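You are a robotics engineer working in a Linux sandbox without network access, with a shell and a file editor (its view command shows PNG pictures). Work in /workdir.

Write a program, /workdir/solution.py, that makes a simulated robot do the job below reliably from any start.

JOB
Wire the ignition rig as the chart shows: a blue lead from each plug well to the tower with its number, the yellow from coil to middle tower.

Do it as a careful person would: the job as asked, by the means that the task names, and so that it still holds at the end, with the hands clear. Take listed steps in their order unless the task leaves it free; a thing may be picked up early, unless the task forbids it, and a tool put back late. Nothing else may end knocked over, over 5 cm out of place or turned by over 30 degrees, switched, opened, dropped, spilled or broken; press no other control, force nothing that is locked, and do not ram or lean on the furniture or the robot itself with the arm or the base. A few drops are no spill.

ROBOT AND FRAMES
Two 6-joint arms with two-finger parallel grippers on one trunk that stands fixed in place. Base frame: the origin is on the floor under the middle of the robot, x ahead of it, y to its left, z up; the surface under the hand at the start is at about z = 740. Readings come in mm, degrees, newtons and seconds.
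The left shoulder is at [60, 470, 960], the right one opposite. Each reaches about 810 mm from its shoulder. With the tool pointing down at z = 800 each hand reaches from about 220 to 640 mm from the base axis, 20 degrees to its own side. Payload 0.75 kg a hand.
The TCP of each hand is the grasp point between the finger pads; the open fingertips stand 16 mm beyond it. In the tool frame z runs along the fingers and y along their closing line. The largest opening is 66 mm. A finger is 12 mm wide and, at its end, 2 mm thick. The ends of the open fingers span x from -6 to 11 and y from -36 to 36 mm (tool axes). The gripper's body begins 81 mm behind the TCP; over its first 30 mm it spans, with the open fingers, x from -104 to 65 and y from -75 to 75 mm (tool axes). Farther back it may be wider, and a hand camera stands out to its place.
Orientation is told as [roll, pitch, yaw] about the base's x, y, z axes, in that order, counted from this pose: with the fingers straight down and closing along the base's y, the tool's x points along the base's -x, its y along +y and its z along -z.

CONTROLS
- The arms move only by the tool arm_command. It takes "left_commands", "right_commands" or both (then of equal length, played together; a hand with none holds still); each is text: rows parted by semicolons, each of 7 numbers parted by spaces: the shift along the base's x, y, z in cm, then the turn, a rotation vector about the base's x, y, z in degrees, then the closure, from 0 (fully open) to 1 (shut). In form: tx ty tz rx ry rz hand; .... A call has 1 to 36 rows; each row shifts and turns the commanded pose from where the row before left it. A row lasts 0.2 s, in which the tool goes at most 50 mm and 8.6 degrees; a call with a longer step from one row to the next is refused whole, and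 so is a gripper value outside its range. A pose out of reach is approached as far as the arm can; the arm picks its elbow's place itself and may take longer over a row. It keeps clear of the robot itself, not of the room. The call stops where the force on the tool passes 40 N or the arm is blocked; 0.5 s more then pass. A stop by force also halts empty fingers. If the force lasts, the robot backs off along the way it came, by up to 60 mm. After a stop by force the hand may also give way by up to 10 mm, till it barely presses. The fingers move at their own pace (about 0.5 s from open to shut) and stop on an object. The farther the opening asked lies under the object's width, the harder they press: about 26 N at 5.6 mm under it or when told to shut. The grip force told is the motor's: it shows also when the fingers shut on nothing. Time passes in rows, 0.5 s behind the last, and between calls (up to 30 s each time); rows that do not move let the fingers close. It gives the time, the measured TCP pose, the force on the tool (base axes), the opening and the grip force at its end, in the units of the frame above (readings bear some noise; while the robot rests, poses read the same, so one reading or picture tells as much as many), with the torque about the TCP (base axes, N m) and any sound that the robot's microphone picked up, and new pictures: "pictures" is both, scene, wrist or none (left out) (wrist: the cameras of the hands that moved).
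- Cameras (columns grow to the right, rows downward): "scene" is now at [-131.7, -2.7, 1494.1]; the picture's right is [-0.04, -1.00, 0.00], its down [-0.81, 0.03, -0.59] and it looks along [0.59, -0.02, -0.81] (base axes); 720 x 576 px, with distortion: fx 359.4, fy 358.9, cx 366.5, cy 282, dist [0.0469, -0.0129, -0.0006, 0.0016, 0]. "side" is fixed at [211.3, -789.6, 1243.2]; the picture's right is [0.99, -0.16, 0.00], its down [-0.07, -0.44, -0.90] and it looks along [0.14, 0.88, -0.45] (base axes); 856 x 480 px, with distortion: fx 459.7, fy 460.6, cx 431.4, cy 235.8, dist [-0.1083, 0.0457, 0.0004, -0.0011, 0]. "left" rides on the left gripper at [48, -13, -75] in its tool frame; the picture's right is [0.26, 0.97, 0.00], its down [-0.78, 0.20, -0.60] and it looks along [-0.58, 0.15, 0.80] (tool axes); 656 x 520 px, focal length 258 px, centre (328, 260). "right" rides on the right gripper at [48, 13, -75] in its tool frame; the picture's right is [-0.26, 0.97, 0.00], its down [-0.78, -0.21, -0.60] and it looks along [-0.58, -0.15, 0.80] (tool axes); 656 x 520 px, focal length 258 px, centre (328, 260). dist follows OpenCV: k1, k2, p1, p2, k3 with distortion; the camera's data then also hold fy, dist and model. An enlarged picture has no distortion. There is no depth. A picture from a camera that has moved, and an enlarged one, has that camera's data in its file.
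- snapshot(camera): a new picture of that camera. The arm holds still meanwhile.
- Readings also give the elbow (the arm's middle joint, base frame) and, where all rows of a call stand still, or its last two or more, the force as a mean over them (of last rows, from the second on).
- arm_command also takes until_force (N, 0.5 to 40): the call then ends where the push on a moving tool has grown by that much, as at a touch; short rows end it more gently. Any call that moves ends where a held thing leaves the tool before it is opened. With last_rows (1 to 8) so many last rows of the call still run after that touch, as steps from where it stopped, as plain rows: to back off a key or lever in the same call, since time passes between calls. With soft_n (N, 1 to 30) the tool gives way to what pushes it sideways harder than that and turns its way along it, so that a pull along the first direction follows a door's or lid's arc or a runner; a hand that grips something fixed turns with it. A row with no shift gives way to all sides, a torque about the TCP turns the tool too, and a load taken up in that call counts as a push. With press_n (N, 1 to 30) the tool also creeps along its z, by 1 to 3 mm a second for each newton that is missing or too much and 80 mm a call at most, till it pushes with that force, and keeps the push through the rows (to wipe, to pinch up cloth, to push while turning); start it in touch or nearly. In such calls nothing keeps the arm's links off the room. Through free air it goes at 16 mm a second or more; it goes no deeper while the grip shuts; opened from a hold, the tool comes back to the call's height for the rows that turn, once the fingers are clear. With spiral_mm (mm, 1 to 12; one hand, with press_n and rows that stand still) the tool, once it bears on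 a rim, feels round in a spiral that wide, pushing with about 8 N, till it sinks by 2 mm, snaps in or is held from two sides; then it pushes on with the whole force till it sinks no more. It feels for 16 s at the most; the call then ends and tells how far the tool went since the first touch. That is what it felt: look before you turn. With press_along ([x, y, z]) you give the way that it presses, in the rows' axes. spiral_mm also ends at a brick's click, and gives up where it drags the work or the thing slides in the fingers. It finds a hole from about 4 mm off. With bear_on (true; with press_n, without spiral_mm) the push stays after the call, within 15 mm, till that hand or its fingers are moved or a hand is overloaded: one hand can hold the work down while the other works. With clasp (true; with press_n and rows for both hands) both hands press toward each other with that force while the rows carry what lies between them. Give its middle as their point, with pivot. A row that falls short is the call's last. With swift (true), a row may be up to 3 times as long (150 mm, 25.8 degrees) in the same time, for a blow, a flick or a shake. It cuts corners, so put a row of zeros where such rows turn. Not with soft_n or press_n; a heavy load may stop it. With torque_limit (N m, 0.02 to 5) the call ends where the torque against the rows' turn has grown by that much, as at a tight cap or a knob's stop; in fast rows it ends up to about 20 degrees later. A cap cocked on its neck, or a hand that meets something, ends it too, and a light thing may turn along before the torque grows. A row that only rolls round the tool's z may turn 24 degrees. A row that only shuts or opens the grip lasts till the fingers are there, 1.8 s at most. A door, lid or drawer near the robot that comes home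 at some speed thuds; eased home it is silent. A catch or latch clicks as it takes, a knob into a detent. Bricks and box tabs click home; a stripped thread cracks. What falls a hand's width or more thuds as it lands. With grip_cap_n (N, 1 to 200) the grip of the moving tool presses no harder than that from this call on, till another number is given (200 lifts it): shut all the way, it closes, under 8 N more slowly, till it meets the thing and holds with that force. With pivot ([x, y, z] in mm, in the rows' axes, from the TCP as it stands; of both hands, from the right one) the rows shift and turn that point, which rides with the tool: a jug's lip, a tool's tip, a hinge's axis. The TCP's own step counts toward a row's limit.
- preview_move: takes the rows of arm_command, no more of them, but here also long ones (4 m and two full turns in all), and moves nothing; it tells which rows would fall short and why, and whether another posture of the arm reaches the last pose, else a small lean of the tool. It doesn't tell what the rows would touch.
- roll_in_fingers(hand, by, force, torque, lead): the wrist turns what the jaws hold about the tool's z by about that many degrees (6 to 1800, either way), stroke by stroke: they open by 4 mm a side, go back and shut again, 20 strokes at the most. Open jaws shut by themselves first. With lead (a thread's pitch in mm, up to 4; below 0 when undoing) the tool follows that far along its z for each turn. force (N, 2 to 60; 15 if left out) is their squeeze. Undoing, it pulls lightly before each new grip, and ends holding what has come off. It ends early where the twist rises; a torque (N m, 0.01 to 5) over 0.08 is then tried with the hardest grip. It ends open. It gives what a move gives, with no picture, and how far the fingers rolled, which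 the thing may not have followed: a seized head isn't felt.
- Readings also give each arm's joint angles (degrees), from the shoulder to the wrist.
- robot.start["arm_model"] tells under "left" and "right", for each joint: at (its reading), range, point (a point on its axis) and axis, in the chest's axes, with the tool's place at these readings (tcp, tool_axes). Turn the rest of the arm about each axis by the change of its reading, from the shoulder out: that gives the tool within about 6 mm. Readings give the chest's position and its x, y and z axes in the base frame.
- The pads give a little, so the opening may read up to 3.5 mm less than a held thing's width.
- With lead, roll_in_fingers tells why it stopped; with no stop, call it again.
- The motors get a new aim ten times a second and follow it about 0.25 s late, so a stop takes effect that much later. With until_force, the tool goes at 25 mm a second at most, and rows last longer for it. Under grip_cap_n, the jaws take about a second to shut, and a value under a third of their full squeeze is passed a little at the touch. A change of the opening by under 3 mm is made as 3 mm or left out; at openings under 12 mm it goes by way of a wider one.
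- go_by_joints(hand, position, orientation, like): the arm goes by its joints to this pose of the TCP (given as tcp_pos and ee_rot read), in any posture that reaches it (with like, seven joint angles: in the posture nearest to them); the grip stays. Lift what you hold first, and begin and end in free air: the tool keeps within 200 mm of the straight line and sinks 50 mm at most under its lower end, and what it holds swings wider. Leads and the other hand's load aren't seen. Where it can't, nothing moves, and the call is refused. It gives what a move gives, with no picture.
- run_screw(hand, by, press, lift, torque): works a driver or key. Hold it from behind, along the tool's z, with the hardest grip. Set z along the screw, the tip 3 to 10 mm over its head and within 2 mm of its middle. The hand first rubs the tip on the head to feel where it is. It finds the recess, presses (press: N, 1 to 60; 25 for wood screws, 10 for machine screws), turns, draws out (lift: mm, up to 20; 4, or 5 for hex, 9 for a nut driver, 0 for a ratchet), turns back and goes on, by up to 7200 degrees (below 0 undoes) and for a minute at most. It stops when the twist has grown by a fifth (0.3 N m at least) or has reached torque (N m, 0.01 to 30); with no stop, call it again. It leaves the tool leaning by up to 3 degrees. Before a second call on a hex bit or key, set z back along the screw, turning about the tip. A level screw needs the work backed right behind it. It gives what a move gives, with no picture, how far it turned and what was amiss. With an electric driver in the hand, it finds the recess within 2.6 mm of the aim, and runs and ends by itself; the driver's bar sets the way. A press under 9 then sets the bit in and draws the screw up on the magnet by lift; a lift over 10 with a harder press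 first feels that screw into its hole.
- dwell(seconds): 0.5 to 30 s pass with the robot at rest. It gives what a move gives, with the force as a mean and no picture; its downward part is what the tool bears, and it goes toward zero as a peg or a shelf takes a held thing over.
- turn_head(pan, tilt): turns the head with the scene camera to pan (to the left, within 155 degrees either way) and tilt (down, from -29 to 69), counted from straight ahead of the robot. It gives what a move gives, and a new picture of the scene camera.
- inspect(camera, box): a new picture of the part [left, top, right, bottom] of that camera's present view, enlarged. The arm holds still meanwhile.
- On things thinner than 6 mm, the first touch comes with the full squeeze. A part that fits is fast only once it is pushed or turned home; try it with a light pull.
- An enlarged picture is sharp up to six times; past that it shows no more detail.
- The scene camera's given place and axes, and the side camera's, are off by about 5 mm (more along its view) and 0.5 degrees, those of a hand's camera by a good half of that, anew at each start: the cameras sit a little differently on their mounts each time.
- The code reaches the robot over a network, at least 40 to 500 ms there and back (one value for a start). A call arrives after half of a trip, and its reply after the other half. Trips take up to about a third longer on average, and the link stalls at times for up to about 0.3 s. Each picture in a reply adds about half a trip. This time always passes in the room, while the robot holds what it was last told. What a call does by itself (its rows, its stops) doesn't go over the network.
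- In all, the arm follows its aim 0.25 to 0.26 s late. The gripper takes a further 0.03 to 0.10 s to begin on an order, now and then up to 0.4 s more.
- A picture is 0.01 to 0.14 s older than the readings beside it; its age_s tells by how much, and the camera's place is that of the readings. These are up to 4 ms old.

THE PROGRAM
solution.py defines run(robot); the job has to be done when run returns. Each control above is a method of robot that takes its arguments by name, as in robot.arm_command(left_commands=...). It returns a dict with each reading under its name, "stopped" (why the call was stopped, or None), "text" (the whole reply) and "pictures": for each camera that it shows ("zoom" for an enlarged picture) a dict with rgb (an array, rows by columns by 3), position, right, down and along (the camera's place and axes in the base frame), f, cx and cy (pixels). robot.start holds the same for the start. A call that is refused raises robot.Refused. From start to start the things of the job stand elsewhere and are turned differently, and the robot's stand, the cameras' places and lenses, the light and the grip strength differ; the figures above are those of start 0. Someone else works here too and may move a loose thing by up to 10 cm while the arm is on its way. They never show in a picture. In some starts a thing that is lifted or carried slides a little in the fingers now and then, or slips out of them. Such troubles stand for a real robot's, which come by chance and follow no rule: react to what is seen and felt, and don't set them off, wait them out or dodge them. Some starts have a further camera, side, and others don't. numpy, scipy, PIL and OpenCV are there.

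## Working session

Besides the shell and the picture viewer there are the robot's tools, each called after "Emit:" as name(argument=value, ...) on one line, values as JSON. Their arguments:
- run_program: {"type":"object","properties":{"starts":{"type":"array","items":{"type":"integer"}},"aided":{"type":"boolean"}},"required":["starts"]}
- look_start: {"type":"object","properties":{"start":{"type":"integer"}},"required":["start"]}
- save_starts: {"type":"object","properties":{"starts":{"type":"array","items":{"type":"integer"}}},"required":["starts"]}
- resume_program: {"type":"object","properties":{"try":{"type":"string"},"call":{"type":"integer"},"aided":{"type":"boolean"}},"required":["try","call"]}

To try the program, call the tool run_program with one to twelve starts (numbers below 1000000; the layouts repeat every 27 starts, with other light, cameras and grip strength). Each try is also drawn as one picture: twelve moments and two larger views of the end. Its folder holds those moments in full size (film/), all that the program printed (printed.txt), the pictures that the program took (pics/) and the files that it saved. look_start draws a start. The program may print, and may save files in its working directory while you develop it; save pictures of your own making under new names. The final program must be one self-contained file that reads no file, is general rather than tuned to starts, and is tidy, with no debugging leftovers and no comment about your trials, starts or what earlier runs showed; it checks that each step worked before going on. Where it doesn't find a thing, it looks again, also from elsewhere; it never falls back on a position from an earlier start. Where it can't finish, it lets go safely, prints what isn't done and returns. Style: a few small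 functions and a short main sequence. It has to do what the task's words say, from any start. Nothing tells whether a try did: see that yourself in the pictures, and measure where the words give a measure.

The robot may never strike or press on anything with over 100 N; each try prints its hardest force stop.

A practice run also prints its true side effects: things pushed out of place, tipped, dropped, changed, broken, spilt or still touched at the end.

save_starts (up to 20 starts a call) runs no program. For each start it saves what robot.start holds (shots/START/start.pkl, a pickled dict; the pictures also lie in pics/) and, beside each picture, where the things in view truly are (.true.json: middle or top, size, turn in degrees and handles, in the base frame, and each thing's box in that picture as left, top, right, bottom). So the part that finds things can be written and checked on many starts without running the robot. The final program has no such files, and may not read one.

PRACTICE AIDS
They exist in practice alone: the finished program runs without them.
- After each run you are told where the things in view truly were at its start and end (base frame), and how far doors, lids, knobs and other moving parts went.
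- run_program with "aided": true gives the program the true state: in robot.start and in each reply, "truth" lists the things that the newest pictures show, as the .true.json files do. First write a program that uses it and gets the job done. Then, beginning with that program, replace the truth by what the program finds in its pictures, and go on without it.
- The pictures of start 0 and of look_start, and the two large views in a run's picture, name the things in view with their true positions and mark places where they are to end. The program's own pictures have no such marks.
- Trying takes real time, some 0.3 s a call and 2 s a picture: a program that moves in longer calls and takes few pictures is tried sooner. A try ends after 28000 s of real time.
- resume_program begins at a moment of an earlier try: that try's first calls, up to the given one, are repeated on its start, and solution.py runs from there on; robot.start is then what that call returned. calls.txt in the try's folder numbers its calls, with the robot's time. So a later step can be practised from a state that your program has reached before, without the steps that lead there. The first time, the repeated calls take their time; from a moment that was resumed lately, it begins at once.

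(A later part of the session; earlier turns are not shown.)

```bash
cd /workdir && cat src/60_handle.py
```

```text
# ---------------------------------------------------------------- taking, laying and plugging a boot

HIGH = 175.0  # the hands travel at this height
HANG = 380.0  # held at this height, the yellow lead hangs free
LOWERING = [(-100, 10, 340, 90), (-90, 40, 260, 90), (-85, 80, 180, 90)]  # lays its free end out to the right
TILTS = (20, 12, 28)  # of the fingers toward the tip of a boot that is to be plugged
ANY_TILTS = (*TILTS, 0, 40, -12, -24)  # for a boot that is only to be moved
LEANS = range(-35, 36, 5)
RIG_BOXES = [((0, 90, 0), (200, 390, 132)), ((0, -37, 0), (200, 37, 117)), ((18, -60, 0), (200, 60, 139)),
             ((0, -132, 0), (200, -108, 76)), ((20, -150, 0), (200, -90, 94)), ((0, -190, -9), (200, 400, 2))]
FINGER = np.array([(-1, 1, 16), (9, 1, 16), (-5, 19, -10), (12, 19, -10), (-11, 42, -45), (16, 42, -45)])
PALM = np.vstack([grid((-20, 0, 20), (-75, 75), (-81, -111)), grid((-104, -75, -45, 70), (-30, 0, 30), [-81])])


def hand_points(opening):
    finger = FINGER + opening / 2 * Y
    return np.vstack([finger, finger * (1, -1, 1), PALM])


def clearance(pose, plugged):
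    """How far the half open hand stays from the rig and the boots in it."""
    boxes = np.array(RIG_BOXES + [(SOCKETS[name] - (55, 10, 200), SOCKETS[name] + 10) for name in plugged], float)
    points = (pose[0] + hand_points(28) @ pose[1].T)[:, None]
    return np.maximum(boxes[:, 0] - points, points - boxes[:, 1]).max(2).min()


def straddle(boot, axes, opening, above):
    """The pose at which the fingers are on both sides of a lying boot, their lowest corner that far above the bench."""
    lowest = ((hand_points(opening) - (3, 0, 16)) @ axes[2]).min()
    depth = min((boot.radius - above + lowest) / -axes[2, 2], 8)
    return boot.place - axes @ (3, 0, 16 - depth), axes


def grasp_axes(arm, boot, plugged, tilts=TILTS):
    """The most upright way of holding the hand at the boot that is in reach and clear of the rig and the robot."""
    options = []
    for tilt, lean in itertools.product(tilts, LEANS):
        pose = straddle(boot, attitude(yaw_of(boot.axis), tilt + boot.tilt(), lean), 20, 0)
        gap = clearance(pose, plugged)
        if gap > 3:
            options.append((abs(lean) * (1 + abs(tilt) / 25) + abs(tilt - 20) / 2 + 3 * max(0, 10 - gap), pose))
    for margin, (_, (tcp, axes)) in itertools.product((8, 3), sorted(options, key=lambda option: option[0])):
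        far = (arm.turned @ tcp + arm.origin)[0] + (PALM @ axes[0]).min() > 200
        in_reach = arm.reaches((tcp, axes)) and arm.reaches((tcp + 45 * Z, axes))
        if in_reach and (far or arm.allows((tcp - margin * (X + Z), axes))):
            return axes
    return None


def overhead(arm, pose, height=HIGH):
    """The pose raised to that height; as far as the reach asks, it leans less and is drawn toward the shoulder."""
    tcp, axes = np.r_[pose[0][:2], height], pose[1]
    inward = unit((arm.pivots[1] - arm.origin) @ arm.turned - tcp) * (1, 1, 0)
    upright = np.degrees(np.cross(axes[:, 1], unit(axes[:, 1] * (1, 1, 0))))
    choices = sorted(grid(range(0, 120, 15), (0, 0.5, 1)), key=lambda choice: choice @ (1, 40))
    poses = [(tcp + drawn * inward, turn(share * upright) @ axes) for drawn, share in choices]
    return next(filter(arm.reaches, poses), poses[0])


def rise(*arms):
    move({arm: (arm.pose[0] + 15 * Z - 30 * arm.pose[1][:, 2], arm.pose[1]) for arm in arms}, 15)
    move({arm: overhead(arm, arm.pose, max(HIGH, arm.pose[0][2])) for arm in arms})


def let_go(*arms):
    for arm in arms:
        arm.opening, arm.held = 27.0, None
    drive({arm: arm.aim for arm in arms})
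    rise(*arms)
    park(*arms)


def look_closely(arm, boot):
    """The boot as the hand's camera sees it, on the bench or propped up, and that view."""
    plain = arm.look(boot.surroundings(30))
    view = plain.vivid()
    propped = [(Boot(boot.kind, boot.place + up * (Z - 0.6 * X), heading(yaw_of(boot.axis), pitch)), 2)
               for up, pitch in grid((8, 20), (-22, 0, 22))]
    for guesses, least in (([(boot, 1), (boot, 2), (boot, 2.5)], 0.22), (propped, 0.31)):
        fits = [guess.fitted(view, wide * np.array([3, 3, 2, 3, 4]), 5 * wide) for guess, wide in guesses]
        seen = max((fit.fitted(view, [2, 1, 2, 4, 2], 2) for fit in fits), key=lambda fit: fit.quality)
        log('take', dump('take', plain, b=seen.__dict__, b0=boot.__dict__), arm.side, seen.kind, seen.place, 'off', seen.place - boot.place, 'yaw %.0f pitch %.0f' % (yaw_of(seen.axis), seen.tilt()), 'q', seen.quality, arm.pose[1][:, 2].round(2).tolist())  # DEBUG
        if seen.quality > least:
            return seen, plain
    raise Failed("a boot doesn't lie where it seemed to")


def laden(view, boot):
    """Whether a blue cable lies on the boot's tip."""
    r, _, b = cv2.split(view.sample(view.rgb, np.linspace(boot.place, boot.tip + 5 * boot.axis)[None]))
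    return (b > 1.5 * r + 12).any()


def way_in(view, boot):
    """How far behind the boot's grip the fingers can come down without landing on a boot that lies alongside."""
    r, _, b = cv2.split(cv2.GaussianBlur(view.rgb, (0, 0), 1.5) + 12)
    warmth, frame = np.log(r / b), np.array([boot.axis, unit(np.cross(Z, boot.axis)), Z])
    own = np.median(view.sample(warmth, boot.place + grid(range(-8, 12, 4), (-3, 0, 3), [6])[None] @ frame))
    beside = np.array([grid((-4, 0, 4), side * (boot.radius + np.array([5, 7, 9])), [4]) for side in (-1, 1)]) @ frame
    for behind in (0, 28, 38, 48) if boot.place[1] > EDGE + 15 else ():
        unlike = np.abs(view.sample(warmth, boot.place - behind * boot.axis + beside) - own)
        if np.median(unlike, 1).min() > 0.2 * (np.percentile(warmth, 75) - own):
            return behind
    return 0


def descend(arm, boot, axes, spare, behind=0):
    """Lowers the fingers, opened by spare more than its width, over a lying boot. Gives how far they stop short."""
    arm.opening = 2 * boot.radius + spare
    tcp = straddle(boot, axes, arm.opening, 1.5)[0] - behind * heading(yaw_of(boot.axis))
    travel({arm: (tcp + 26 * Z, axes)})
    arm.glide((tcp, axes), -Z, 14 * Z)
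    log('short', arm.pose[0] - tcp)  # DEBUG
    return arm.pose[0][2] - tcp[2]


def reach_around(arm, boot, plugged, tilts):
    """Sets the fingers on both sides of a lying boot, after a close look at it. Gives what that look has shown."""
    axes, arm.opening = grasp_axes(arm, boot, plugged, tilts), 2 * boot.radius + 10
    if axes is None:
        raise Failed("a boot lies out of reach")
    hover = straddle(boot, axes, arm.opening, 0)[0] + 42 * np.cross(boot.axis, axes[:, 1]), axes
    travel({arm: overhead(arm, hover)}, 45)
    travel({arm: (hover[0] + 20 * Z, axes)})
    travel({arm: hover})
    seen, view = look_closely(arm, boot)
    axes, behind = grasp_axes(arm, seen, plugged, tilts), way_in(view, seen)
    log('way in', behind) if behind else None  # DEBUG
    if axes is None:
        raise Failed("a boot lies out of reach")
    if behind and descend(arm, seen, axes, 0, behind) < 4:
        arm.grip(2 * seen.radius + 5)
        arm.glide(straddle(seen, axes, arm.opening, 1.5), heading(yaw_of(seen.axis)), 14 * Z)
    elif descend(arm, seen, axes, 10) > 9:
        descend(arm, seen, axes, 2)
    return seen, view, axes


def take(arm, boot, plugged, tilts=TILTS):
    """Grips a boot where it lies. A cable on its tip, which would ride along, is first pushed off with the fingers."""
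    seen, view, axes = reach_around(arm, boot, plugged, tilts)
    way = heading(yaw_of(seen.axis))
    beyond = arm.pose[0] + (seen.reach + 5) * way + 2 * Z, axes
    log('laden', laden(view, seen), arm.reaches(beyond), arm.joints_for(beyond))  # DEBUG
    if laden(view, seen) and not under_loop(seen, plugged) and arm.reaches(beyond) and clearance(beyond, plugged) > 3:
        arm.glide(beyond, way, 14 * Z)
        travel({arm: (beyond[0] - 15 * way + 40 * Z, axes)}, 15)
        seen, _, axes = reach_around(arm, boot, plugged, tilts)
    arm.grip(2 * seen.radius + 1)
    arm.glide(straddle(seen, axes, 16, 1), -Z, 14 * Z)
    tcp, axes = arm.pose
    arm.grip(0)
    log('held', (seen.place - tcp) @ axes, arm.gap)  # DEBUG
    if not 7 < arm.gap < 2 * seen.radius - 2:
        raise Failed("the fingers have missed a boot")
    arm.held = Boot(seen.kind, (seen.place - tcp) @ axes * (1, 0, 1), seen.axis @ axes * (1, 0, 1))
    if arm.held.place[2] > 17.5:
        raise Failed("the fingers hold a boot by its top only")


def draw_back(arm):
    """Draws the taken boot out from under whatever lies on its tip."""
    tcp, axes = arm.pose
    travel({arm: (tcp - 22 * axes @ arm.held.axis + 7 * Z, axes)}, 10)


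def lift(arms, height=130.0):
    """Lifts the boots that the hands have taken, with their cable slack and clear of the boots in the rig."""
    boots = {arm: arm.held.moved(*arm.pose) for arm in arms}
    poses = {arm: (arm.pose[0] - 12 * boot.axis - max(0, boot.rear[0] + 75) * X + 45 * Z, arm.pose[1])
             for arm, boot in boots.items()}
    travel(poses, 15)
    travel({arm: overhead(arm, pose, height) for arm, pose in poses.items()}, 20)


def guide(arm, waypoints):
    """Carries the held boot through the (x, y, z, yaw)."""
    for *place, yaw in waypoints:
        travel({arm: overhead(arm, arm.holding(np.array(place), yaw), place[2])}, 20)


def draw_out(arm):
    """Pulls the yellow lead out from under the others and up till it hangs free, turns it round, and lowers it before
    the middle tower so that its free end comes to lie at the bench's right edge."""
    boot = arm.held.moved(*arm.pose)
    x, y, yaw = min(boot.place[0], -70), boot.place[1], yaw_of(boot.axis)
    up = [(x, -215, 70, -90), (x - 20, -225, HANG, -90)] if yaw < -40 else [(x, y, 130, yaw), (-130, y, HANG, yaw)]
    across = [(-130, -120, HANG, 0)] if yaw < 0 else []
    guide(arm, up + across + LOWERING + [(-80, 70, 120, 90), (-77, 20, 110, 45)])


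def draw_in(arm):
    """Lifts the yellow lead's free end steeply back onto the bench; dragged, its boot would catch on the edge."""
    guide(arm, [(-75, -15, 150, 0), (-100, -130, 280, 0), (-120, -120, HANG, 0)] + LOWERING)


def lying(arm, place, yaw, plugged):
    """The pose that holds the boot just above that place of the bench."""
    boot = Boot(arm.held.kind, place + (arm.held.radius + 4) * Z, heading(yaw))
    for tilts in ([arm.held.tilt()], TILTS):
        axes = grasp_axes(arm, boot, plugged, tilts)
        if axes is not None:
            return boot.place - axes @ arm.held.place, axes
    return arm.holding(boot.place + 15 * Z, yaw)


def lay(places, plugged):
    """Lays the held boots down, each at its (place, yaw) or where the way there is barred, and lets go."""
    poses = {arm: lying(arm, *place, plugged) for arm, place in places.items()}
    if not move({arm: overhead(arm, pose, 130) for arm, pose in poses.items()}, 20):
        boots = {arm: arm.held.moved(*arm.pose) for arm in places if arm.holds()}
        poses = {arm: lying(arm, np.minimum(boot.place, (-85, 430, 0)), yaw_of(boot.axis), plugged)
                 for arm, boot in boots.items()}
    for height in (25, 8, 0):
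        if not poses or not move({arm: (tcp + height * Z, axes) for arm, (tcp, axes) in poses.items()}, 20):
            break
    let_go(*places)


def sight(arm, name):
    """Looks between the fingers: notes how the boot sits in them, and gives the place of the socket if it is seen."""
    mouth = SOCKETS[name]
    view = arm.look(np.vstack([*arm.held.moved(*arm.pose).surroundings(14), mouth - 25 * Z]))
    view.edges(1)
    near, squash = view.within(arm.pose), min(1, (arm.gap + 2.5) / (2 * arm.held.radius))
    guesses = [Boot(arm.held.kind, arm.held.place, heading(180, tilt)) for tilt in (-15, -3, 9, 21, 33)] + [arm.held]
    fits = [guess.fitted(near, [4, 0.5, 2.5, 4, 1], 6, arm.shows, squash) for guess in guesses]
    held = max(fits, key=lambda fit: fit.quality).fitted(near, [1.5, 0.5, 1.5, 3, 1], 2, arm.shows, squash)
    tcp, axes = arm.pose
    points, tangents = outline([socket_solid(name)], view.eye, 0.8, [held.moved(tcp, axes).solid])
    shown = arm.shows((points - tcp) @ axes)

    def score(shifts, blur):
        return (view.match(points + shifts[:, None], tangents, blur) * shown).sum(1) / (shown.sum() + 1)

    shift, quality = search(score, np.zeros(3), [0.8, 2.5, 2.5], np.geomspace(6, 1, 12), 200)
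    log('sight', dump('sight', view, h=held.__dict__, pose=arm.pose, pts=points[shown] + shift, gap=arm.gap, name=name, h0=arm.held.__dict__), name, 'held', held.place, 'tilt %.0f' % np.degrees(np.arcsin(held.axis[2])), 'dtip', held.tip - arm.held.tip, held.quality, 'socket', shift, quality, 'gap', arm.gap)  # DEBUG
    arm.held = held
    return mouth + shift if quality > 0.07 else None


def facing(arm, tip):
    """The pose that points the held boot into the rig with its tip at that place, as upright as the reach allows."""
    home = tip * (0, 1, 1) - (GRIP - 15) * X
    leans = -arm.sign * np.arange(0, 41, 4)
    lean = next((lean for lean in leans if arm.reaches(arm.holding(home, 0, lean))), leans[-1])
    axes = arm.holding(tip, 0, lean)[1]
    return tip - axes @ arm.held.tip, axes


def line_up(arm, name):
    """Brings the held boot in line with the socket, just short of it. Gives the socket's place."""
    for limit in (1.8, 1.8, 3, 5):
        tcp, axes = facing(arm, SOCKETS[name])
        travel({arm: (tcp - 42 * X, axes)}, 20)
        travel({arm: (tcp - 27 * X, axes)})
        arm.glide((tcp - 10 * X, axes), X, arm.held.tip)
        arm.grip(0)
        mouth = sight(arm, name)
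        if not arm.holds() or arm.held.quality < 0.2 or not (-9 < arm.held.place[0] < 14 and 7 < arm.held.tilt() < 38):
            raise Failed("a boot sits badly in the fingers")
        boot = arm.held.moved(*arm.pose)
        facing_it = mouth is not None and np.linalg.norm((boot.tip - mouth)[1:]) < 7
        if facing_it and boot.axis[0] > np.cos(np.radians(limit)):
            return mouth
    raise Failed(f"a boot won't line up with {name}")


def enter(arm, mouth):
    """Sets the tip of the held boot into the mouth. Gives how the joints lag on that way when they bear nothing."""
    tip, axes = arm.held.tip, arm.pose[1]
    arm.glide((mouth - 2 * X - axes @ tip, axes), X, tip)
    lag = arm.lag
    arm.glide((mouth + 5 * X - axes @ tip, axes), X, tip)
    return lag


def push_home(arm, mouth, lag):
    """Pushes the entered boot along the socket, harder where it sticks, till it snaps in, and then once more."""
    force, axes = 8, arm.pose[1]
    for _ in range(45):
        before = arm.held.moved(*arm.pose)
        place = before.place + (mouth - before.place) * (0, 0.5, 0.5)
        stopped = not arm.press((place - axes @ arm.held.place, axes), lag, force)
        tip = arm.held.moved(*arm.pose).tip
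        log('  push', force, tip - mouth, (arm.held.moved(*arm.pose).place - mouth)[1:], turn_of(arm.pose[1] @ axes.T), arm.force)  # DEBUG
        if "snap" in arm.heard:
            arm.press((arm.pose[0] + X, axes), lag, min(force, 17))
            log('SNAP', force, tip - mouth, arm.held.moved(*arm.pose).tip - mouth)  # DEBUG
            return True
        astray = np.linalg.norm((tip - mouth)[1:]) > 6 or tip[0] - mouth[0] > arm.held.reach - GRIP + 5
        on_rim = force > 10 and tip[0] - mouth[0] < 3.5
        if astray or on_rim or force > 31 or (stopped and force < 17):
            break
        if stopped:
            force -= 9
        elif tip[0] - before.tip[0] < 0.8:
            force += 3 if force < 20 else 1
    log('NOSNAP', force, tip - mouth)  # DEBUG
    return False


def withdraw(arm, mouth, lag):
    """Pulls the held boot straight out of the socket's mouth. False if it stays in."""
    force, axes, lag = 0, arm.pose[1], lag - 2 * arm.friction()
    for _ in range(30):
        before = arm.held.moved(*arm.pose)
        stopped = not arm.press((before.place - 2 * X - axes @ arm.held.place, axes), lag, -force)
        tip = arm.held.moved(*arm.pose).tip
        log('  pull', force, tip - mouth)  # DEBUG
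        if tip[0] < mouth[0] + 1:
            drive({arm: arm.joints + lag})
            return True
        force = force / 2 if stopped else min(force + 3 * (before.tip[0] - tip[0] < 0.8), 28)
    return False


def plug(arm, name):
    """Plugs the held boot into the socket and lets go of it."""
    above = 25 if name == "tower middle" else 70  # held higher, the yellow lead's free end springs off the edge
    travel({arm: overhead(arm, facing(arm, SOCKETS[name] - 42 * X), SOCKETS[name][2] + above)}, 20)
    for offset in (0 * Z, 0 * Z, 1.4 * Z, -1.4 * Z, 1.4 * Y, -1.4 * Y):
        mouth = line_up(arm, name) + offset
        lag = enter(arm, mouth)
        home = push_home(arm, mouth, lag)
        if home or not withdraw(arm, mouth, lag):
            break
    else:
        travel({arm: facing(arm, SOCKETS[name] - 42 * X)}, 20)
        raise Failed(f"a boot won't go into {name}")
    home = home or push_home(arm, mouth, lag)
    drive({arm: arm.joints + lag - arm.friction()})
    arm.slack = np.zeros(6)
    let_go(arm)
    if not home:
        raise Failed(f"a boot sticks part way in {name}")
```

```bash
cd /workdir && cat src/70_job.py
```

```text
# ---------------------------------------------------------------- the job

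FRONT = -275.0  # here a lifted lead is clear of the loops of the plugged ones
SPAN = 328.0  # from one boot of the slack yellow lead to the other
YELLOW_REST = np.array([-110, -165, 0]), -90  # here its right boot stays clear of the lower leads
MOST_TRIES = 4  # at a boot that stays where it is
UNLINKED = 18.0  # with this much doubt, two boots are not on one cable


class Job:
    """Each step gives True once its part is done, and is tried again till then."""

    def __init__(self, robot):
        self.robot, self.snapped, self.plugged = robot, set(), set()
        self.left, self.right = self.arms = Arm(robot, "left"), Arm(robot, "right")
        self.pans = itertools.cycle((0, 12, -12))
        self.couples = []  # where the boots of each blue lead have been seen
        _JOB.append(self)  # DEBUG
        self.rests = {}  # where each hand lays its boot down if a step fails
        self.misses, self.patience = [], 2  # where boots couldn't be taken, and how often a place is tried
        self.clearings = []  # for which sockets leads have been moved out of the way

    def persist(self, step, times):
        for _ in range(times):
            try:
                if step():
                    self.rests = {}
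                    return True
            except (Failed, self.robot.Refused, np.linalg.LinAlgError, cv2.error) as trouble:
                print(f"Setback: {trouble}.")
                log('TROUBLE', trouble)  # DEBUG
                with contextlib.suppress(self.robot.Refused):
                    self.clear_hands()
        return False

    def clear_hands(self):
        for arm in self.arms:
            if not arm.holds():
                let_go(arm)
        self.put_down()

    def put_down(self):
        if any(arm.holds() for arm in self.arms):
            lay({arm: self.rests[arm] for arm in self.arms if arm.holds()}, self.plugged)

    def find_rig(self):
        park(*self.arms)
        self.head = Head(self.robot)
        log('head', self.head.origin, turn_of(self.head.turned), self.head.quality)  # DEBUG
        if self.head.quality < 0.3:
            self.robot.turn_head(pan=next(self.pans), tilt=52)
            raise Failed("the rig is not to be seen")
        for arm in self.arms:
            calibrate(arm, self.head)
            rise(arm)
            park(arm)
        return True

    def survey(self, colour=None):
        """Looks over the bench, and also from above if a boot of that colour's leads is missing."""
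        head = self.head
        survey = Survey(head.view.eye, self.plugged)
        platform = apparent((np.array([170, 0, 833]) - head.origin) @ head.turned, head.view.eye)
        for ys in ((-270, 190), (90, 520)):
            survey.add(head.look(grid((-305, 50), ys, [0])), (BENCH - platform) @ head.turned[0] > 0)
        for arm, y in ((self.right, -110), (self.left, 340)):
            if survey.lacks(colour):
                arm.opening = OPEN
                travel({arm: overhead(arm, (np.array([-160, y, 0]), attitude(0, -12)), 270)}, 45)
                tcp, axes = arm.pose
                shown = arm.shows((BENCH.reshape(-1, 3) + 12 * X - tcp) @ axes).reshape(BENCH.shape[:2])
                survey.add(arm.look(), shown & (BENCH[..., 0] < -90) & (np.abs(BENCH[..., 1] - y) < 260))
                park(arm)
        log('survey', dump('survey', [v for v, _ in survey.views], shown=[np.packbits(s) for _, s in survey.views], plugged=set(self.plugged), boots=[b.__dict__ for b in survey.boots]), len(survey.views), ' '.join('%s%s(%d,%d)%d' % (b.colour[0], b.kind[0], *b.place[:2], yaw_of(b.axis)) for b in survey.boots))  # DEBUG
        return survey

    def missed(self, boot):
        return sum(np.linalg.norm(boot.place - place) < 15 for place in self.misses)

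    def can_take(self, arm, boot, tilts=TILTS):
        worth_trying = boot.quality >= 0 and self.missed(boot) < self.patience
        return worth_trying and grasp_axes(arm, boot, self.plugged, tilts) is not None

    def take(self, arm, boot, tilts=TILTS):
        if boot.quality < 0 or self.missed(boot) >= MOST_TRIES:
            raise Failed("a boot can't be taken")
        self.misses.append(boot.place)
        take(arm, boot, self.plugged, tilts)
        self.misses.pop()

    def connect(self, arm, name):
        plug(arm, name)
        self.snapped.add(name)
        self.plugged.add(name)
        self.misses, self.patience = [], 2
        del self.rests[arm]

    def check(self):
        """Looks whether the boots that have snapped in are still in their sockets."""
        self.plugged = set()
        for ys in ((-150, 60), (100, 380)):
            names = [name for name in self.snapped if ys[0] < SOCKETS[name][1] < ys[1]]
            if names:
                view = self.head.look(grid((-60, 20), ys, (30, 120))).vivid()
                self.plugged.update(name for name in names if looks_plugged(view, name))
        log('check', len(self.plugged))  # DEBUG

    def blue_leads(self, survey, begun=()):
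        """The blue leads that are loose or begun, as (black boot, gray boot), those nearest to the rig first."""
        blacks, grays = ([boot for boot in begun if boot.kind == kind] + survey.ends("blue", kind)
                         for kind in ("black", "gray"))
        doubts = np.zeros((len(blacks), len(grays)))
        for i, black in enumerate(blacks):
            for j, (doubt, _) in enumerate(survey.link(black, grays)):
                known = any(np.abs(couple - (black.place, grays[j].place)).max() < 15 for couple in self.couples)
                doubts[i, j] = min(doubt - 4 * known, UNLINKED)
        log('doubts', doubts.round(1).tolist())  # DEBUG
        leads = [(blacks[i], grays[j]) for i, j in zip(*linear_sum_assignment(doubts)) if doubts[i, j] < UNLINKED]
        self.couples += [np.array([black.place, gray.place]) for black, gray in leads]
        if survey.lacks("blue") or len(leads) < sum(f"well {number}" not in self.plugged for number in range(1, 5)):
            paired = [boot for lead in leads for boot in lead]
            for boot in (boot for boot in blacks + grays if boot not in paired):
                end = survey.far_end(boot)
                if any(np.linalg.norm(end.place - other.place) < 32 for other in paired):
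                    end.quality = -1  # the boot there is another lead's
                if end.quality == 0 or survey.surplus("blue", boot.kind) <= 0:
                    leads.append((boot, end) if boot in blacks else (end, boot))
        return sorted(leads, key=lambda lead: -lead[0].place[0] - lead[1].place[0])

    def uppermost_first(self, survey, leads):
        """The leads, with each that lies across another put before it."""
        courses, order = {lead: survey.course(*lead) for lead in leads}, list(leads)
        for a, b in itertools.combinations(leads, 2):
            ends = crossing(courses[a], courses[b]), crossing(courses[b], courses[a])
            if ends[0] is not None and ends[1] is not None and order.index(a) < order.index(b):
                view = self.head.look(np.vstack(ends)[:, None] + grid((-20, 20), (-20, 20), [0]))
                log('crossing', dump('x', view, a=courses[a], b=courses[b]), ends[0].mean(0), sheen(view, ends[0]), sheen(view, ends[1]))  # DEBUG
                if sheen(view, ends[1]) > 1.4 * sheen(view, ends[0]):
                    order.insert(order.index(a), order.pop(order.index(b)))
        return order

    def just_laid(self, lead):
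        return any(np.linalg.norm(boot.place - place) < 30 for boot in lead for place, _ in self.rests.values())

    def tug(self, arm, boot, rest, height=130.0):
        """Pulls a lead by one boot, which is lifted that high and laid down at the rest."""
        log('tug', arm.side, rest)  # DEBUG
        self.rests = {arm: rest}
        self.take(arm, boot, ANY_TILTS)
        draw_back(arm)
        lift([arm], height)
        if height > HIGH:
            guide(arm, [(*rest[0][:2], height, rest[1])])
        lay(self.rests, self.plugged)

    def fetch(self, survey, lead, tilts):
        """Lifts a lead by both its boots (left, right). If one is hard to get at or is turned back, the lead is pulled
        away from there by the other instead. False if neither can be taken."""
        boots = dict(zip(self.arms, lead))
        handy = {arm: arm.sign * boot.axis[1] > -0.4 and self.can_take(arm, boot, tilts) for arm, boot in boots.items()}
        if all(handy.values()) and lead[0].place[1] - lead[1].place[1] > 220:
            for arm in sorted(boots, key=lambda arm: boots[arm].quality > 0):
                self.take(arm, boots[arm], tilts)
            lift(self.arms)
            return True
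        for arm, other in sorted(zip(self.arms, lead[::-1]), key=lambda choice: not handy[choice[0]]):
            rest = survey.spot(-205 if other.place[0] > -140 else -85, 120 + 310 * arm.sign, 90 * arm.sign)
            if self.can_take(arm, boots[arm], ANY_TILTS) and np.linalg.norm(rest[0] - boots[arm].place) > 50:
                self.tug(arm, boots[arm], rest)
                return True
        return False

    def free_lane(self, survey, cables):
        """Where the yellow lead's right boot is to lie so that the lead, laid straight, keeps off these cables."""
        places = grid(range(-246, -49, 2), range(-190, -149, 5), [0])
        apart = np.minimum(np.abs(places[:, :1] - cables[cables[:, 1] < 230, 0]).min(1), 55)
        place = survey.roomiest(places, -90, 0.4 * apart - 0.02 * np.linalg.norm(places - YELLOW_REST[0], axis=1))
        while place[1] < 0 and not self.left.reaches((place + (0, SPAN - 10, 130), attitude(90, 30))):
            place = place + 10 * Y
        return place

    def ready_yellow(self):
        """Lays the yellow lead so that the lower leads can be taken, and won't cover its right boot when plugged."""
        survey = self.survey("yellow")
        left, right = survey.yellow_lead()
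        leads = self.uppermost_first(survey, self.blue_leads(survey))
        lower = np.vstack([X] + [survey.course(*lead) for lead in leads[:2]])
        log('covers', on_bench(survey.charts["yellow"], lower[None]).max(), survey.covers((left, right), lower))  # DEBUG
        if survey.covers((left, right), lower) or not self.can_take(self.right, right, ANY_TILTS):
            place = self.free_lane(survey, lower)
            self.rests = {self.left: (place + SPAN * Y, 90), self.right: (place, -90)}
            log('lane', place)  # DEBUG
            self.fetch(survey, (left, right), ANY_TILTS)
            self.put_down()
        elif right.place[1] > -130 or right.place[0] > -38 or not self.can_take(self.right, right):
            self.tug(self.right, right, survey.spot(np.clip(right.place[0], -215, -78), -165, -90))
        else:
            return True
        return False

    def wire_next(self):
        """Works on the first lead that isn't in at both ends."""
        self.check()
        names = next((names for names in ORDER if not self.plugged.issuperset(names)), None)
        if names is None:
            return True
        begun = [seated(name) for name in names if name in self.plugged]
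        if names[0] not in self.plugged and any(SOCKETS[name][2] > SOCKETS[names[0]][2] + 20 for name in self.plugged):
            raise Failed(f"{names[0]} is covered by the leads above it")
        if "coil" in names:
            self.wire_yellow(begun, next(name for name in names if name not in self.plugged))
        else:
            self.wire_blue(begun, *names)
        return False

    def wire_yellow(self, begun, name):
        arm = self.right
        if begun:
            self.rests = {arm: (np.array([-125, -262, 0]), -95)}
            self.take(arm, self.survey().far_end(*begun))
            lift([arm], 100)
        else:
            left, right = self.survey("yellow").yellow_lead()
            self.rests = {arm: YELLOW_REST}
            if self.can_take(arm, right):
                self.take(arm, right)
            elif self.can_take(arm, right, ANY_TILTS):
                self.tug(arm, right, YELLOW_REST)
                return
            elif self.can_take(arm, left):
                self.take(arm, left)
            else:
                self.patience = MOST_TRIES
                raise Failed("the yellow lead can't be taken")
            draw_out(arm)
            self.rests = {arm: (np.array([-90, 165, 58]), 90)}
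        try:
            self.connect(arm, name)
        except Failed:
            if arm.holds() and not begun:
                draw_in(arm)
            raise

    def wire_blue(self, begun, tower, well):
        survey = self.survey("blue")
        leads = [lead for lead in self.blue_leads(survey, begun) if set(begun) <= set(lead)]
        leads = self.uppermost_first(survey, leads)
        covered = {lead for lead in leads if survey.covers(survey.ends("yellow", "gray"), survey.course(*lead))}
        log('covered', [lead in covered for lead in leads])  # DEBUG
        if covered.intersection(leads[:2]) and not self.plugged and self.clearings.count("coil") < 3:
            self.clearings.append("coil")
            self.persist(self.ready_yellow, times=3)
            return
        leads.sort(key=lambda lead: (lead in covered, not self.just_laid(lead)))
        if begun or self.clearings.count(tower) > 2 or not self.make_room(survey, leads, tower, well):
            self.fetch_blue(survey, leads, begun)
        if self.right.holds() and self.left.holds():
            self.carry(SOCKETS[tower])
        if self.right.holds():
            self.connect(self.right, tower)
        if self.left.holds():
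            self.rests = {self.left: survey.spot(-160, SOCKETS[tower][1] + 375, 90)}
            self.connect(self.left, well)

    def fetch_blue(self, survey, leads, begun):
        """Lifts the loose boots of the first lead that allows it, or else moves a lead to where it may."""
        for black, gray in leads:
            lane = np.clip((black.place[0] + gray.place[0]) / 2, -215, -190 if self.plugged else -85)
            self.rests = {self.left: survey.spot(lane, 395, 90), self.right: survey.spot(lane, -85, -90)}
            if begun:
                arm, boot = (self.left, black) if gray in begun else (self.right, gray)
                self.take(arm, boot)
                lift([arm])
            if begun or self.fetch(survey, (black, gray), TILTS):
                return
        for arm, boot in (choice for lead in leads for choice in zip(self.arms, lead)):
            if self.can_take(arm, boot, ANY_TILTS):
                self.pull_free(survey, arm, boot)
                return
        self.patience = MOST_TRIES
        raise Failed("no blue lead can be taken")

    def make_room(self, survey, leads, tower, well):
        """Pulls a blue lead whose boot lies under a loop, or will when its turn comes. False if there is no need."""
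        coming = self.plugged.union((tower, well), ("tower middle", "coil") if tower == "tower 4" else ())
        for lead in leads:
            for arm, boot, other in zip(self.arms, lead, lead[::-1]):
                caught = under_loop(other, self.plugged)
                due = caught or (lead != leads[0] and under_loop(boot, coming))
                if due and not under_loop(boot, self.plugged) and self.can_take(arm, boot, ANY_TILTS):
                    self.clearings.append(tower)
                    if caught:
                        self.pull_free(survey, arm, boot)
                    else:
                        lane = np.clip(boot.place[0], -215, -85)
                        self.tug(arm, boot, survey.spot(lane, 120 + 280 * arm.sign, 90 * arm.sign))
                    self.rests = {}
                    return True
        return False

    def pull_free(self, survey, arm, boot):
        """Lifts one boot of a blue lead so high that the other comes away from where it can't be taken."""
        self.tug(arm, boot, survey.spot(-210, 120 + 310 * arm.sign, 90 * arm.sign), HANG)

    def carry(self, tower):
        """Brings the blue lead in the hands before the rig, around and over the leads that are in."""
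        if self.plugged:
            middle = np.mean([arm.pose[0][1] for arm in self.arms])
            travel({arm: arm.holding(np.array([FRONT, middle + 230 * arm.sign, HIGH]), 90 * arm.sign)
                    for arm in self.arms}, 20)
        travel({self.right: self.right.holding(np.array([-90, tower[1] - 20, HIGH]), 0),
                self.left: self.left.holding(np.array([-90, tower[1] + 340, HIGH]), 25)}, 20)


def run(robot):
    job = Job(robot)
    if job.persist(job.find_rig, times=6):
        job.persist(job.ready_yellow, times=5)
        job.persist(job.wire_next, times=30)
    job.survey("blue")  # DEBUG
    missing = [name for name in SOCKETS if name not in job.plugged]
    print("Not plugged: " + ", ".join(missing) if missing else "All five leads are plugged in.")
```

```bash
cd /workdir && cat my/dbg.py && cat my/e42.py && cat my/e43.py && sed -n 240,275p runs/059_start8118/calls.txt | cut -c1-150 && echo && sed -n 240,262p runs/060_start8118/calls.txt | cut -c1-150
```

```text
import pickle, time
np.set_printoptions(precision=1, suppress=True, linewidth=200)
_N = [0]
def dump(tag, view, **kw):
    _N[0] += 1
    vs = view if isinstance(view, list) else [view]
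    pickle.dump(dict(views=[dict(png=cv2.imencode('.png', v.rgb.astype(np.uint8))[1], f=v.f, centre=v.centre, eye=v.eye, axes=v.axes) for v in vs], **kw), open('%03d_%s.pkl' % (_N[0], tag), 'wb'))
    return _N[0]
_LOG = open('log.txt', 'w')
_LAST = {}
_CALLS = [0]
def log(*a):
    print(*[('%.2f' % v if isinstance(v, (float, np.floating)) else v) for v in a], file=_LOG, flush=True)
def trace(aims, reply):
    _LAST.update(reply)
    extra = {k: v for k, v in reply.items() if v and ('sound' in k or k == 'stopped' or 'heard' in k or 'reach' in k) or 'leant' in k}
    if extra and extra != {'heard': 'snap'}: log('EVENT %.1f' % reply['clock'], str(extra)[:160])
    for A in aims:
        log('   . %.1f' % reply['clock'], A.side[0], A.pose[0], 'lag', A.aim - A.joints, 'F', A.force, 'gap', A.gap, extra or '')
def true_boots(A, truth):
    E = [np.array(e) for l in truth if 'lead' in l['name'] for e in l.get('corners', [])]
    out = []
    for t in truth:
        if 'boot' in t['name'] and E:
            c = np.array(t['centre']); e = min(E, key=lambda e: np.linalg.norm(e - c)); ax = unit(c - e) @ A.turned
            kind = 'black' if 'plug' in t['name'] else 'gray'
            out.append(Boot(kind, (c - A.origin) @ A.turned + ax * ((9 if kind == 'black' else 14.5) - GRIP), ax))
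    return out
_ARMS = {}
_JOB = []
_REC = open('rec.pkl', 'wb')
_trace0 = trace
def trace(aims, reply):
    _trace0(aims, reply)
    for A in aims: _ARMS[A.side] = A
    st = {s: {k: (v.__dict__ if isinstance(v, Boot) else v) for k, v in A.__dict__.items() if k not in ('robot', 'camera')} | dict(eye=A.camera.eye, axes=A.camera.axes) for s, A in _ARMS.items()}
    if _JOB and hasattr(_JOB[-1], 'head'):
        J = _JOB[-1]; st['job'] = dict(plugged=set(J.plugged), couples=J.couples[-8:], rests={a.side: r for a, r in J.rests.items()}, head=(J.head.origin, J.head.turned, J.head.view.eye, J.head.view.axes, J.head.view.f, J.head.view.centre, J.head.view.rgb.shape))
    pickle.dump(dict(reply={k: v for k, v in reply.items() if k not in ('pictures', 'text', 'truth')}, st=st, moved=[A.side for A in aims]), _REC); _REC.flush()
def revive(robot, st):
    arms = []
    for side in ('left', 'right'):
        A = Arm.__new__(Arm); A.__dict__.update(st[side]); A.robot = robot
        for k, v in st[side].items():
            if isinstance(v, dict) and 'kind' in v: setattr(A, k, Boot(v['kind'], v['place'], v['axis'], v['quality']))
        A.camera = View(dict(rgb=np.zeros((520, 656, 3)), f=258, cx=328, cy=260, right=X, down=Y, along=Z), A.eye, A.axes); arms.append(A); _ARMS[side] = A
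    return arms
def peek(A, tag):
    if 'truth' not in A.robot.start: return
    r = A.robot.snapshot(camera='scene')
    T = r['truth']; T = T['things'] if isinstance(T, dict) else T
    E = [(np.array(e) - A.origin) @ A.turned for l in T if 'coil lead' in l['name'] for e in l.get('corners', [])]
    log('peek', tag, A.pose[0], 'ends', *E)
def revive_job(robot, st):
    J = Job.__new__(Job); J.robot = robot; J.left, J.right = J.arms = tuple(revive(robot, st)); j = st['job']; _JOB.append(J)
    J.misses = []; J.patience = 2; J.snapped = set(j['plugged']); J.clearings = []; J.plugged, J.couples, J.rests = j['plugged'], j['couples'], {a: j['rests'][a.side] for a in J.arms if a.side in j['rests']}
    H = J.head = Head.__new__(Head); H.robot = robot; H.origin, H.turned, eye, axes, f, c, shape = j['head']
    H.view = View(dict(rgb=np.zeros(shape), f=f, cx=c[0] + .5, cy=c[1] + .5, right=X, down=Y, along=Z), eye, axes)
    return J
def shot(robot, A, tag):
    v = A.look(A.pose[0] + grid((-35,35),(-35,35),(-20,0)))
    cv2.imwrite('h%s.png' % tag, np.uint8(v.rgb[:, :, ::-1]))
    r = robot.snapshot(camera='scene')
    T = r['truth']; T = T['things'] if isinstance(T, dict) else T
    C = [(np.array(t['centre']) - A.origin) @ A.turned for t in T if 'boot' in t['name']]
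    print(tag, A.pose[0], A.gap, A.force, *[c for c in C if np.linalg.norm(c - A.pose[0]) < 75])
def start(robot):
    J = revive_job(robot, ST)
    for A in J.arms: A.follow(None, robot.start); A.held = None; A.opening = 27
    J.plugged = {"tower 2", "well 2", "tower 4", "well 4"}; J.snapped = set(J.plugged); J.rests = {}
    arm = J.right
    boot = Boot('gray', (-229, -167, 8.5), heading(-92))
    axes, arm.opening = grasp_axes(arm, boot, J.plugged), 27
    hover = straddle(boot, axes, arm.opening, 0)[0] + 42 * np.cross(boot.axis, axes[:, 1]), axes
    travel({arm: overhead(arm, hover)}, 45)
    travel({arm: (hover[0] + 20 * Z, axes)})
    travel({arm: hover})
    seen = look_closely(arm, boot)[0]
    return J, arm, seen, grasp_axes(arm, seen, J.plugged)
def shot(robot, A, tag):
    v = A.look(A.pose[0] + grid((-35,35),(-35,35),(-20,0)))
    cv2.imwrite('h%s.png' % tag, np.uint8(v.rgb[:, :, ::-1]))
    r = robot.snapshot(camera='scene')
    T = r['truth']; T = T['things'] if isinstance(T, dict) else T
    C = [(np.array(t['centre']) - A.origin) @ A.turned for t in T if 'boot' in t['name']]
    print(tag, A.pose[0], A.gap, A.force, *[c for c in C if np.linalg.norm(c - A.pose[0]) < 75])
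def start(robot):
    J = revive_job(robot, ST)
    for A in J.arms: A.follow(None, robot.start); A.held = None; A.opening = 27
    J.plugged = {"tower 2", "well 2", "tower 4", "well 4"}; J.snapped = set(J.plugged); J.rests = {}
    arm = J.right
    boot = Boot('gray', (-229, -167, 8.5), heading(-92))
    axes, arm.opening = grasp_axes(arm, boot, J.plugged), 27
    hover = straddle(boot, axes, arm.opening, 0)[0] + 42 * np.cross(boot.axis, axes[:, 1]), axes
    travel({arm: overhead(arm, hover)}, 45)
    travel({arm: (hover[0] + 20 * Z, axes)})
    travel({arm: hover})
    seen = look_closely(arm, boot)[0]
    return J, arm, seen, grasp_axes(arm, seen, J.plugged)
def run(robot):
    J, arm, seen, axes = start(robot)
    arm.opening = 17
    way = heading(yaw_of(seen.axis))
    tcp = straddle(seen, axes, arm.opening, 1.5)[0]
    travel({arm: (tcp - 28 * way + 26 * Z, axes)})
    print(arm.glide((tcp - 28 * way, axes), -Z, 14 * Z), tcp)
    shot(robot, arm, 1)
    print(arm.glide((tcp, axes), way, 14 * Z))
    shot(robot, arm, 2)
    arm.grip(0)
    travel({arm: (tcp + 30 * Z, axes)})
    shot(robot, arm, 3)
240 366.4 s arm_command
241 367.3 s arm_command
242 368.2 s arm_command
243 369.1 s arm_command
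244 371.4 s arm_command
245 373.8 s arm_command
246 376.1 s arm_command
247 378.5 s arm_command
248 380.8 s arm_command
249 383.2 s arm_command
250 385.5 s arm_command
251 387.9 s arm_command
252 390.4 s arm_command
253 391.5 s arm_command
254 392.6 s arm_command
255 394.1 s arm_command
256 395.4 s arm_command
257 398.1 s arm_command
258 398.3 s inspect
259 398.7 s inspect
260 399.1 s inspect
261 401.8 s inspect
262 404.6 s preview_move
263 404.8 s preview_move
264 407.9 s arm_command
265 409.4 s arm_command
266 410.3 s arm_command
267 410.5 s inspect
268 411.4 s preview_move
269 412.3 s arm_command
270 413.2 s arm_command
271 414.1 s arm_command
272 415.0 s arm_command
273 415.9 s arm_command
274 417.1 s arm_command
275 418.0 s arm_command

240 364.6 s arm_command
241 365.5 s arm_command
242 365.7 s inspect
243 367.3 s arm_command
244 368.2 s arm_command
245 369.2 s arm_command
246 370.1 s arm_command
247 371.0 s arm_command
248 371.9 s arm_command
249 372.8 s arm_command
250 375.1 s arm_command
251 377.4 s arm_command
252 379.8 s arm_command
253 382.1 s arm_command
254 384.4 s arm_command
255 386.7 s arm_command
256 387.6 s arm_command
257 388.8 s arm_command
258 390.3 s arm_command
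259 391.6 s arm_command
260 393.9 s arm_command
261 396.6 s arm_command
262 397.9 s arm_command
```

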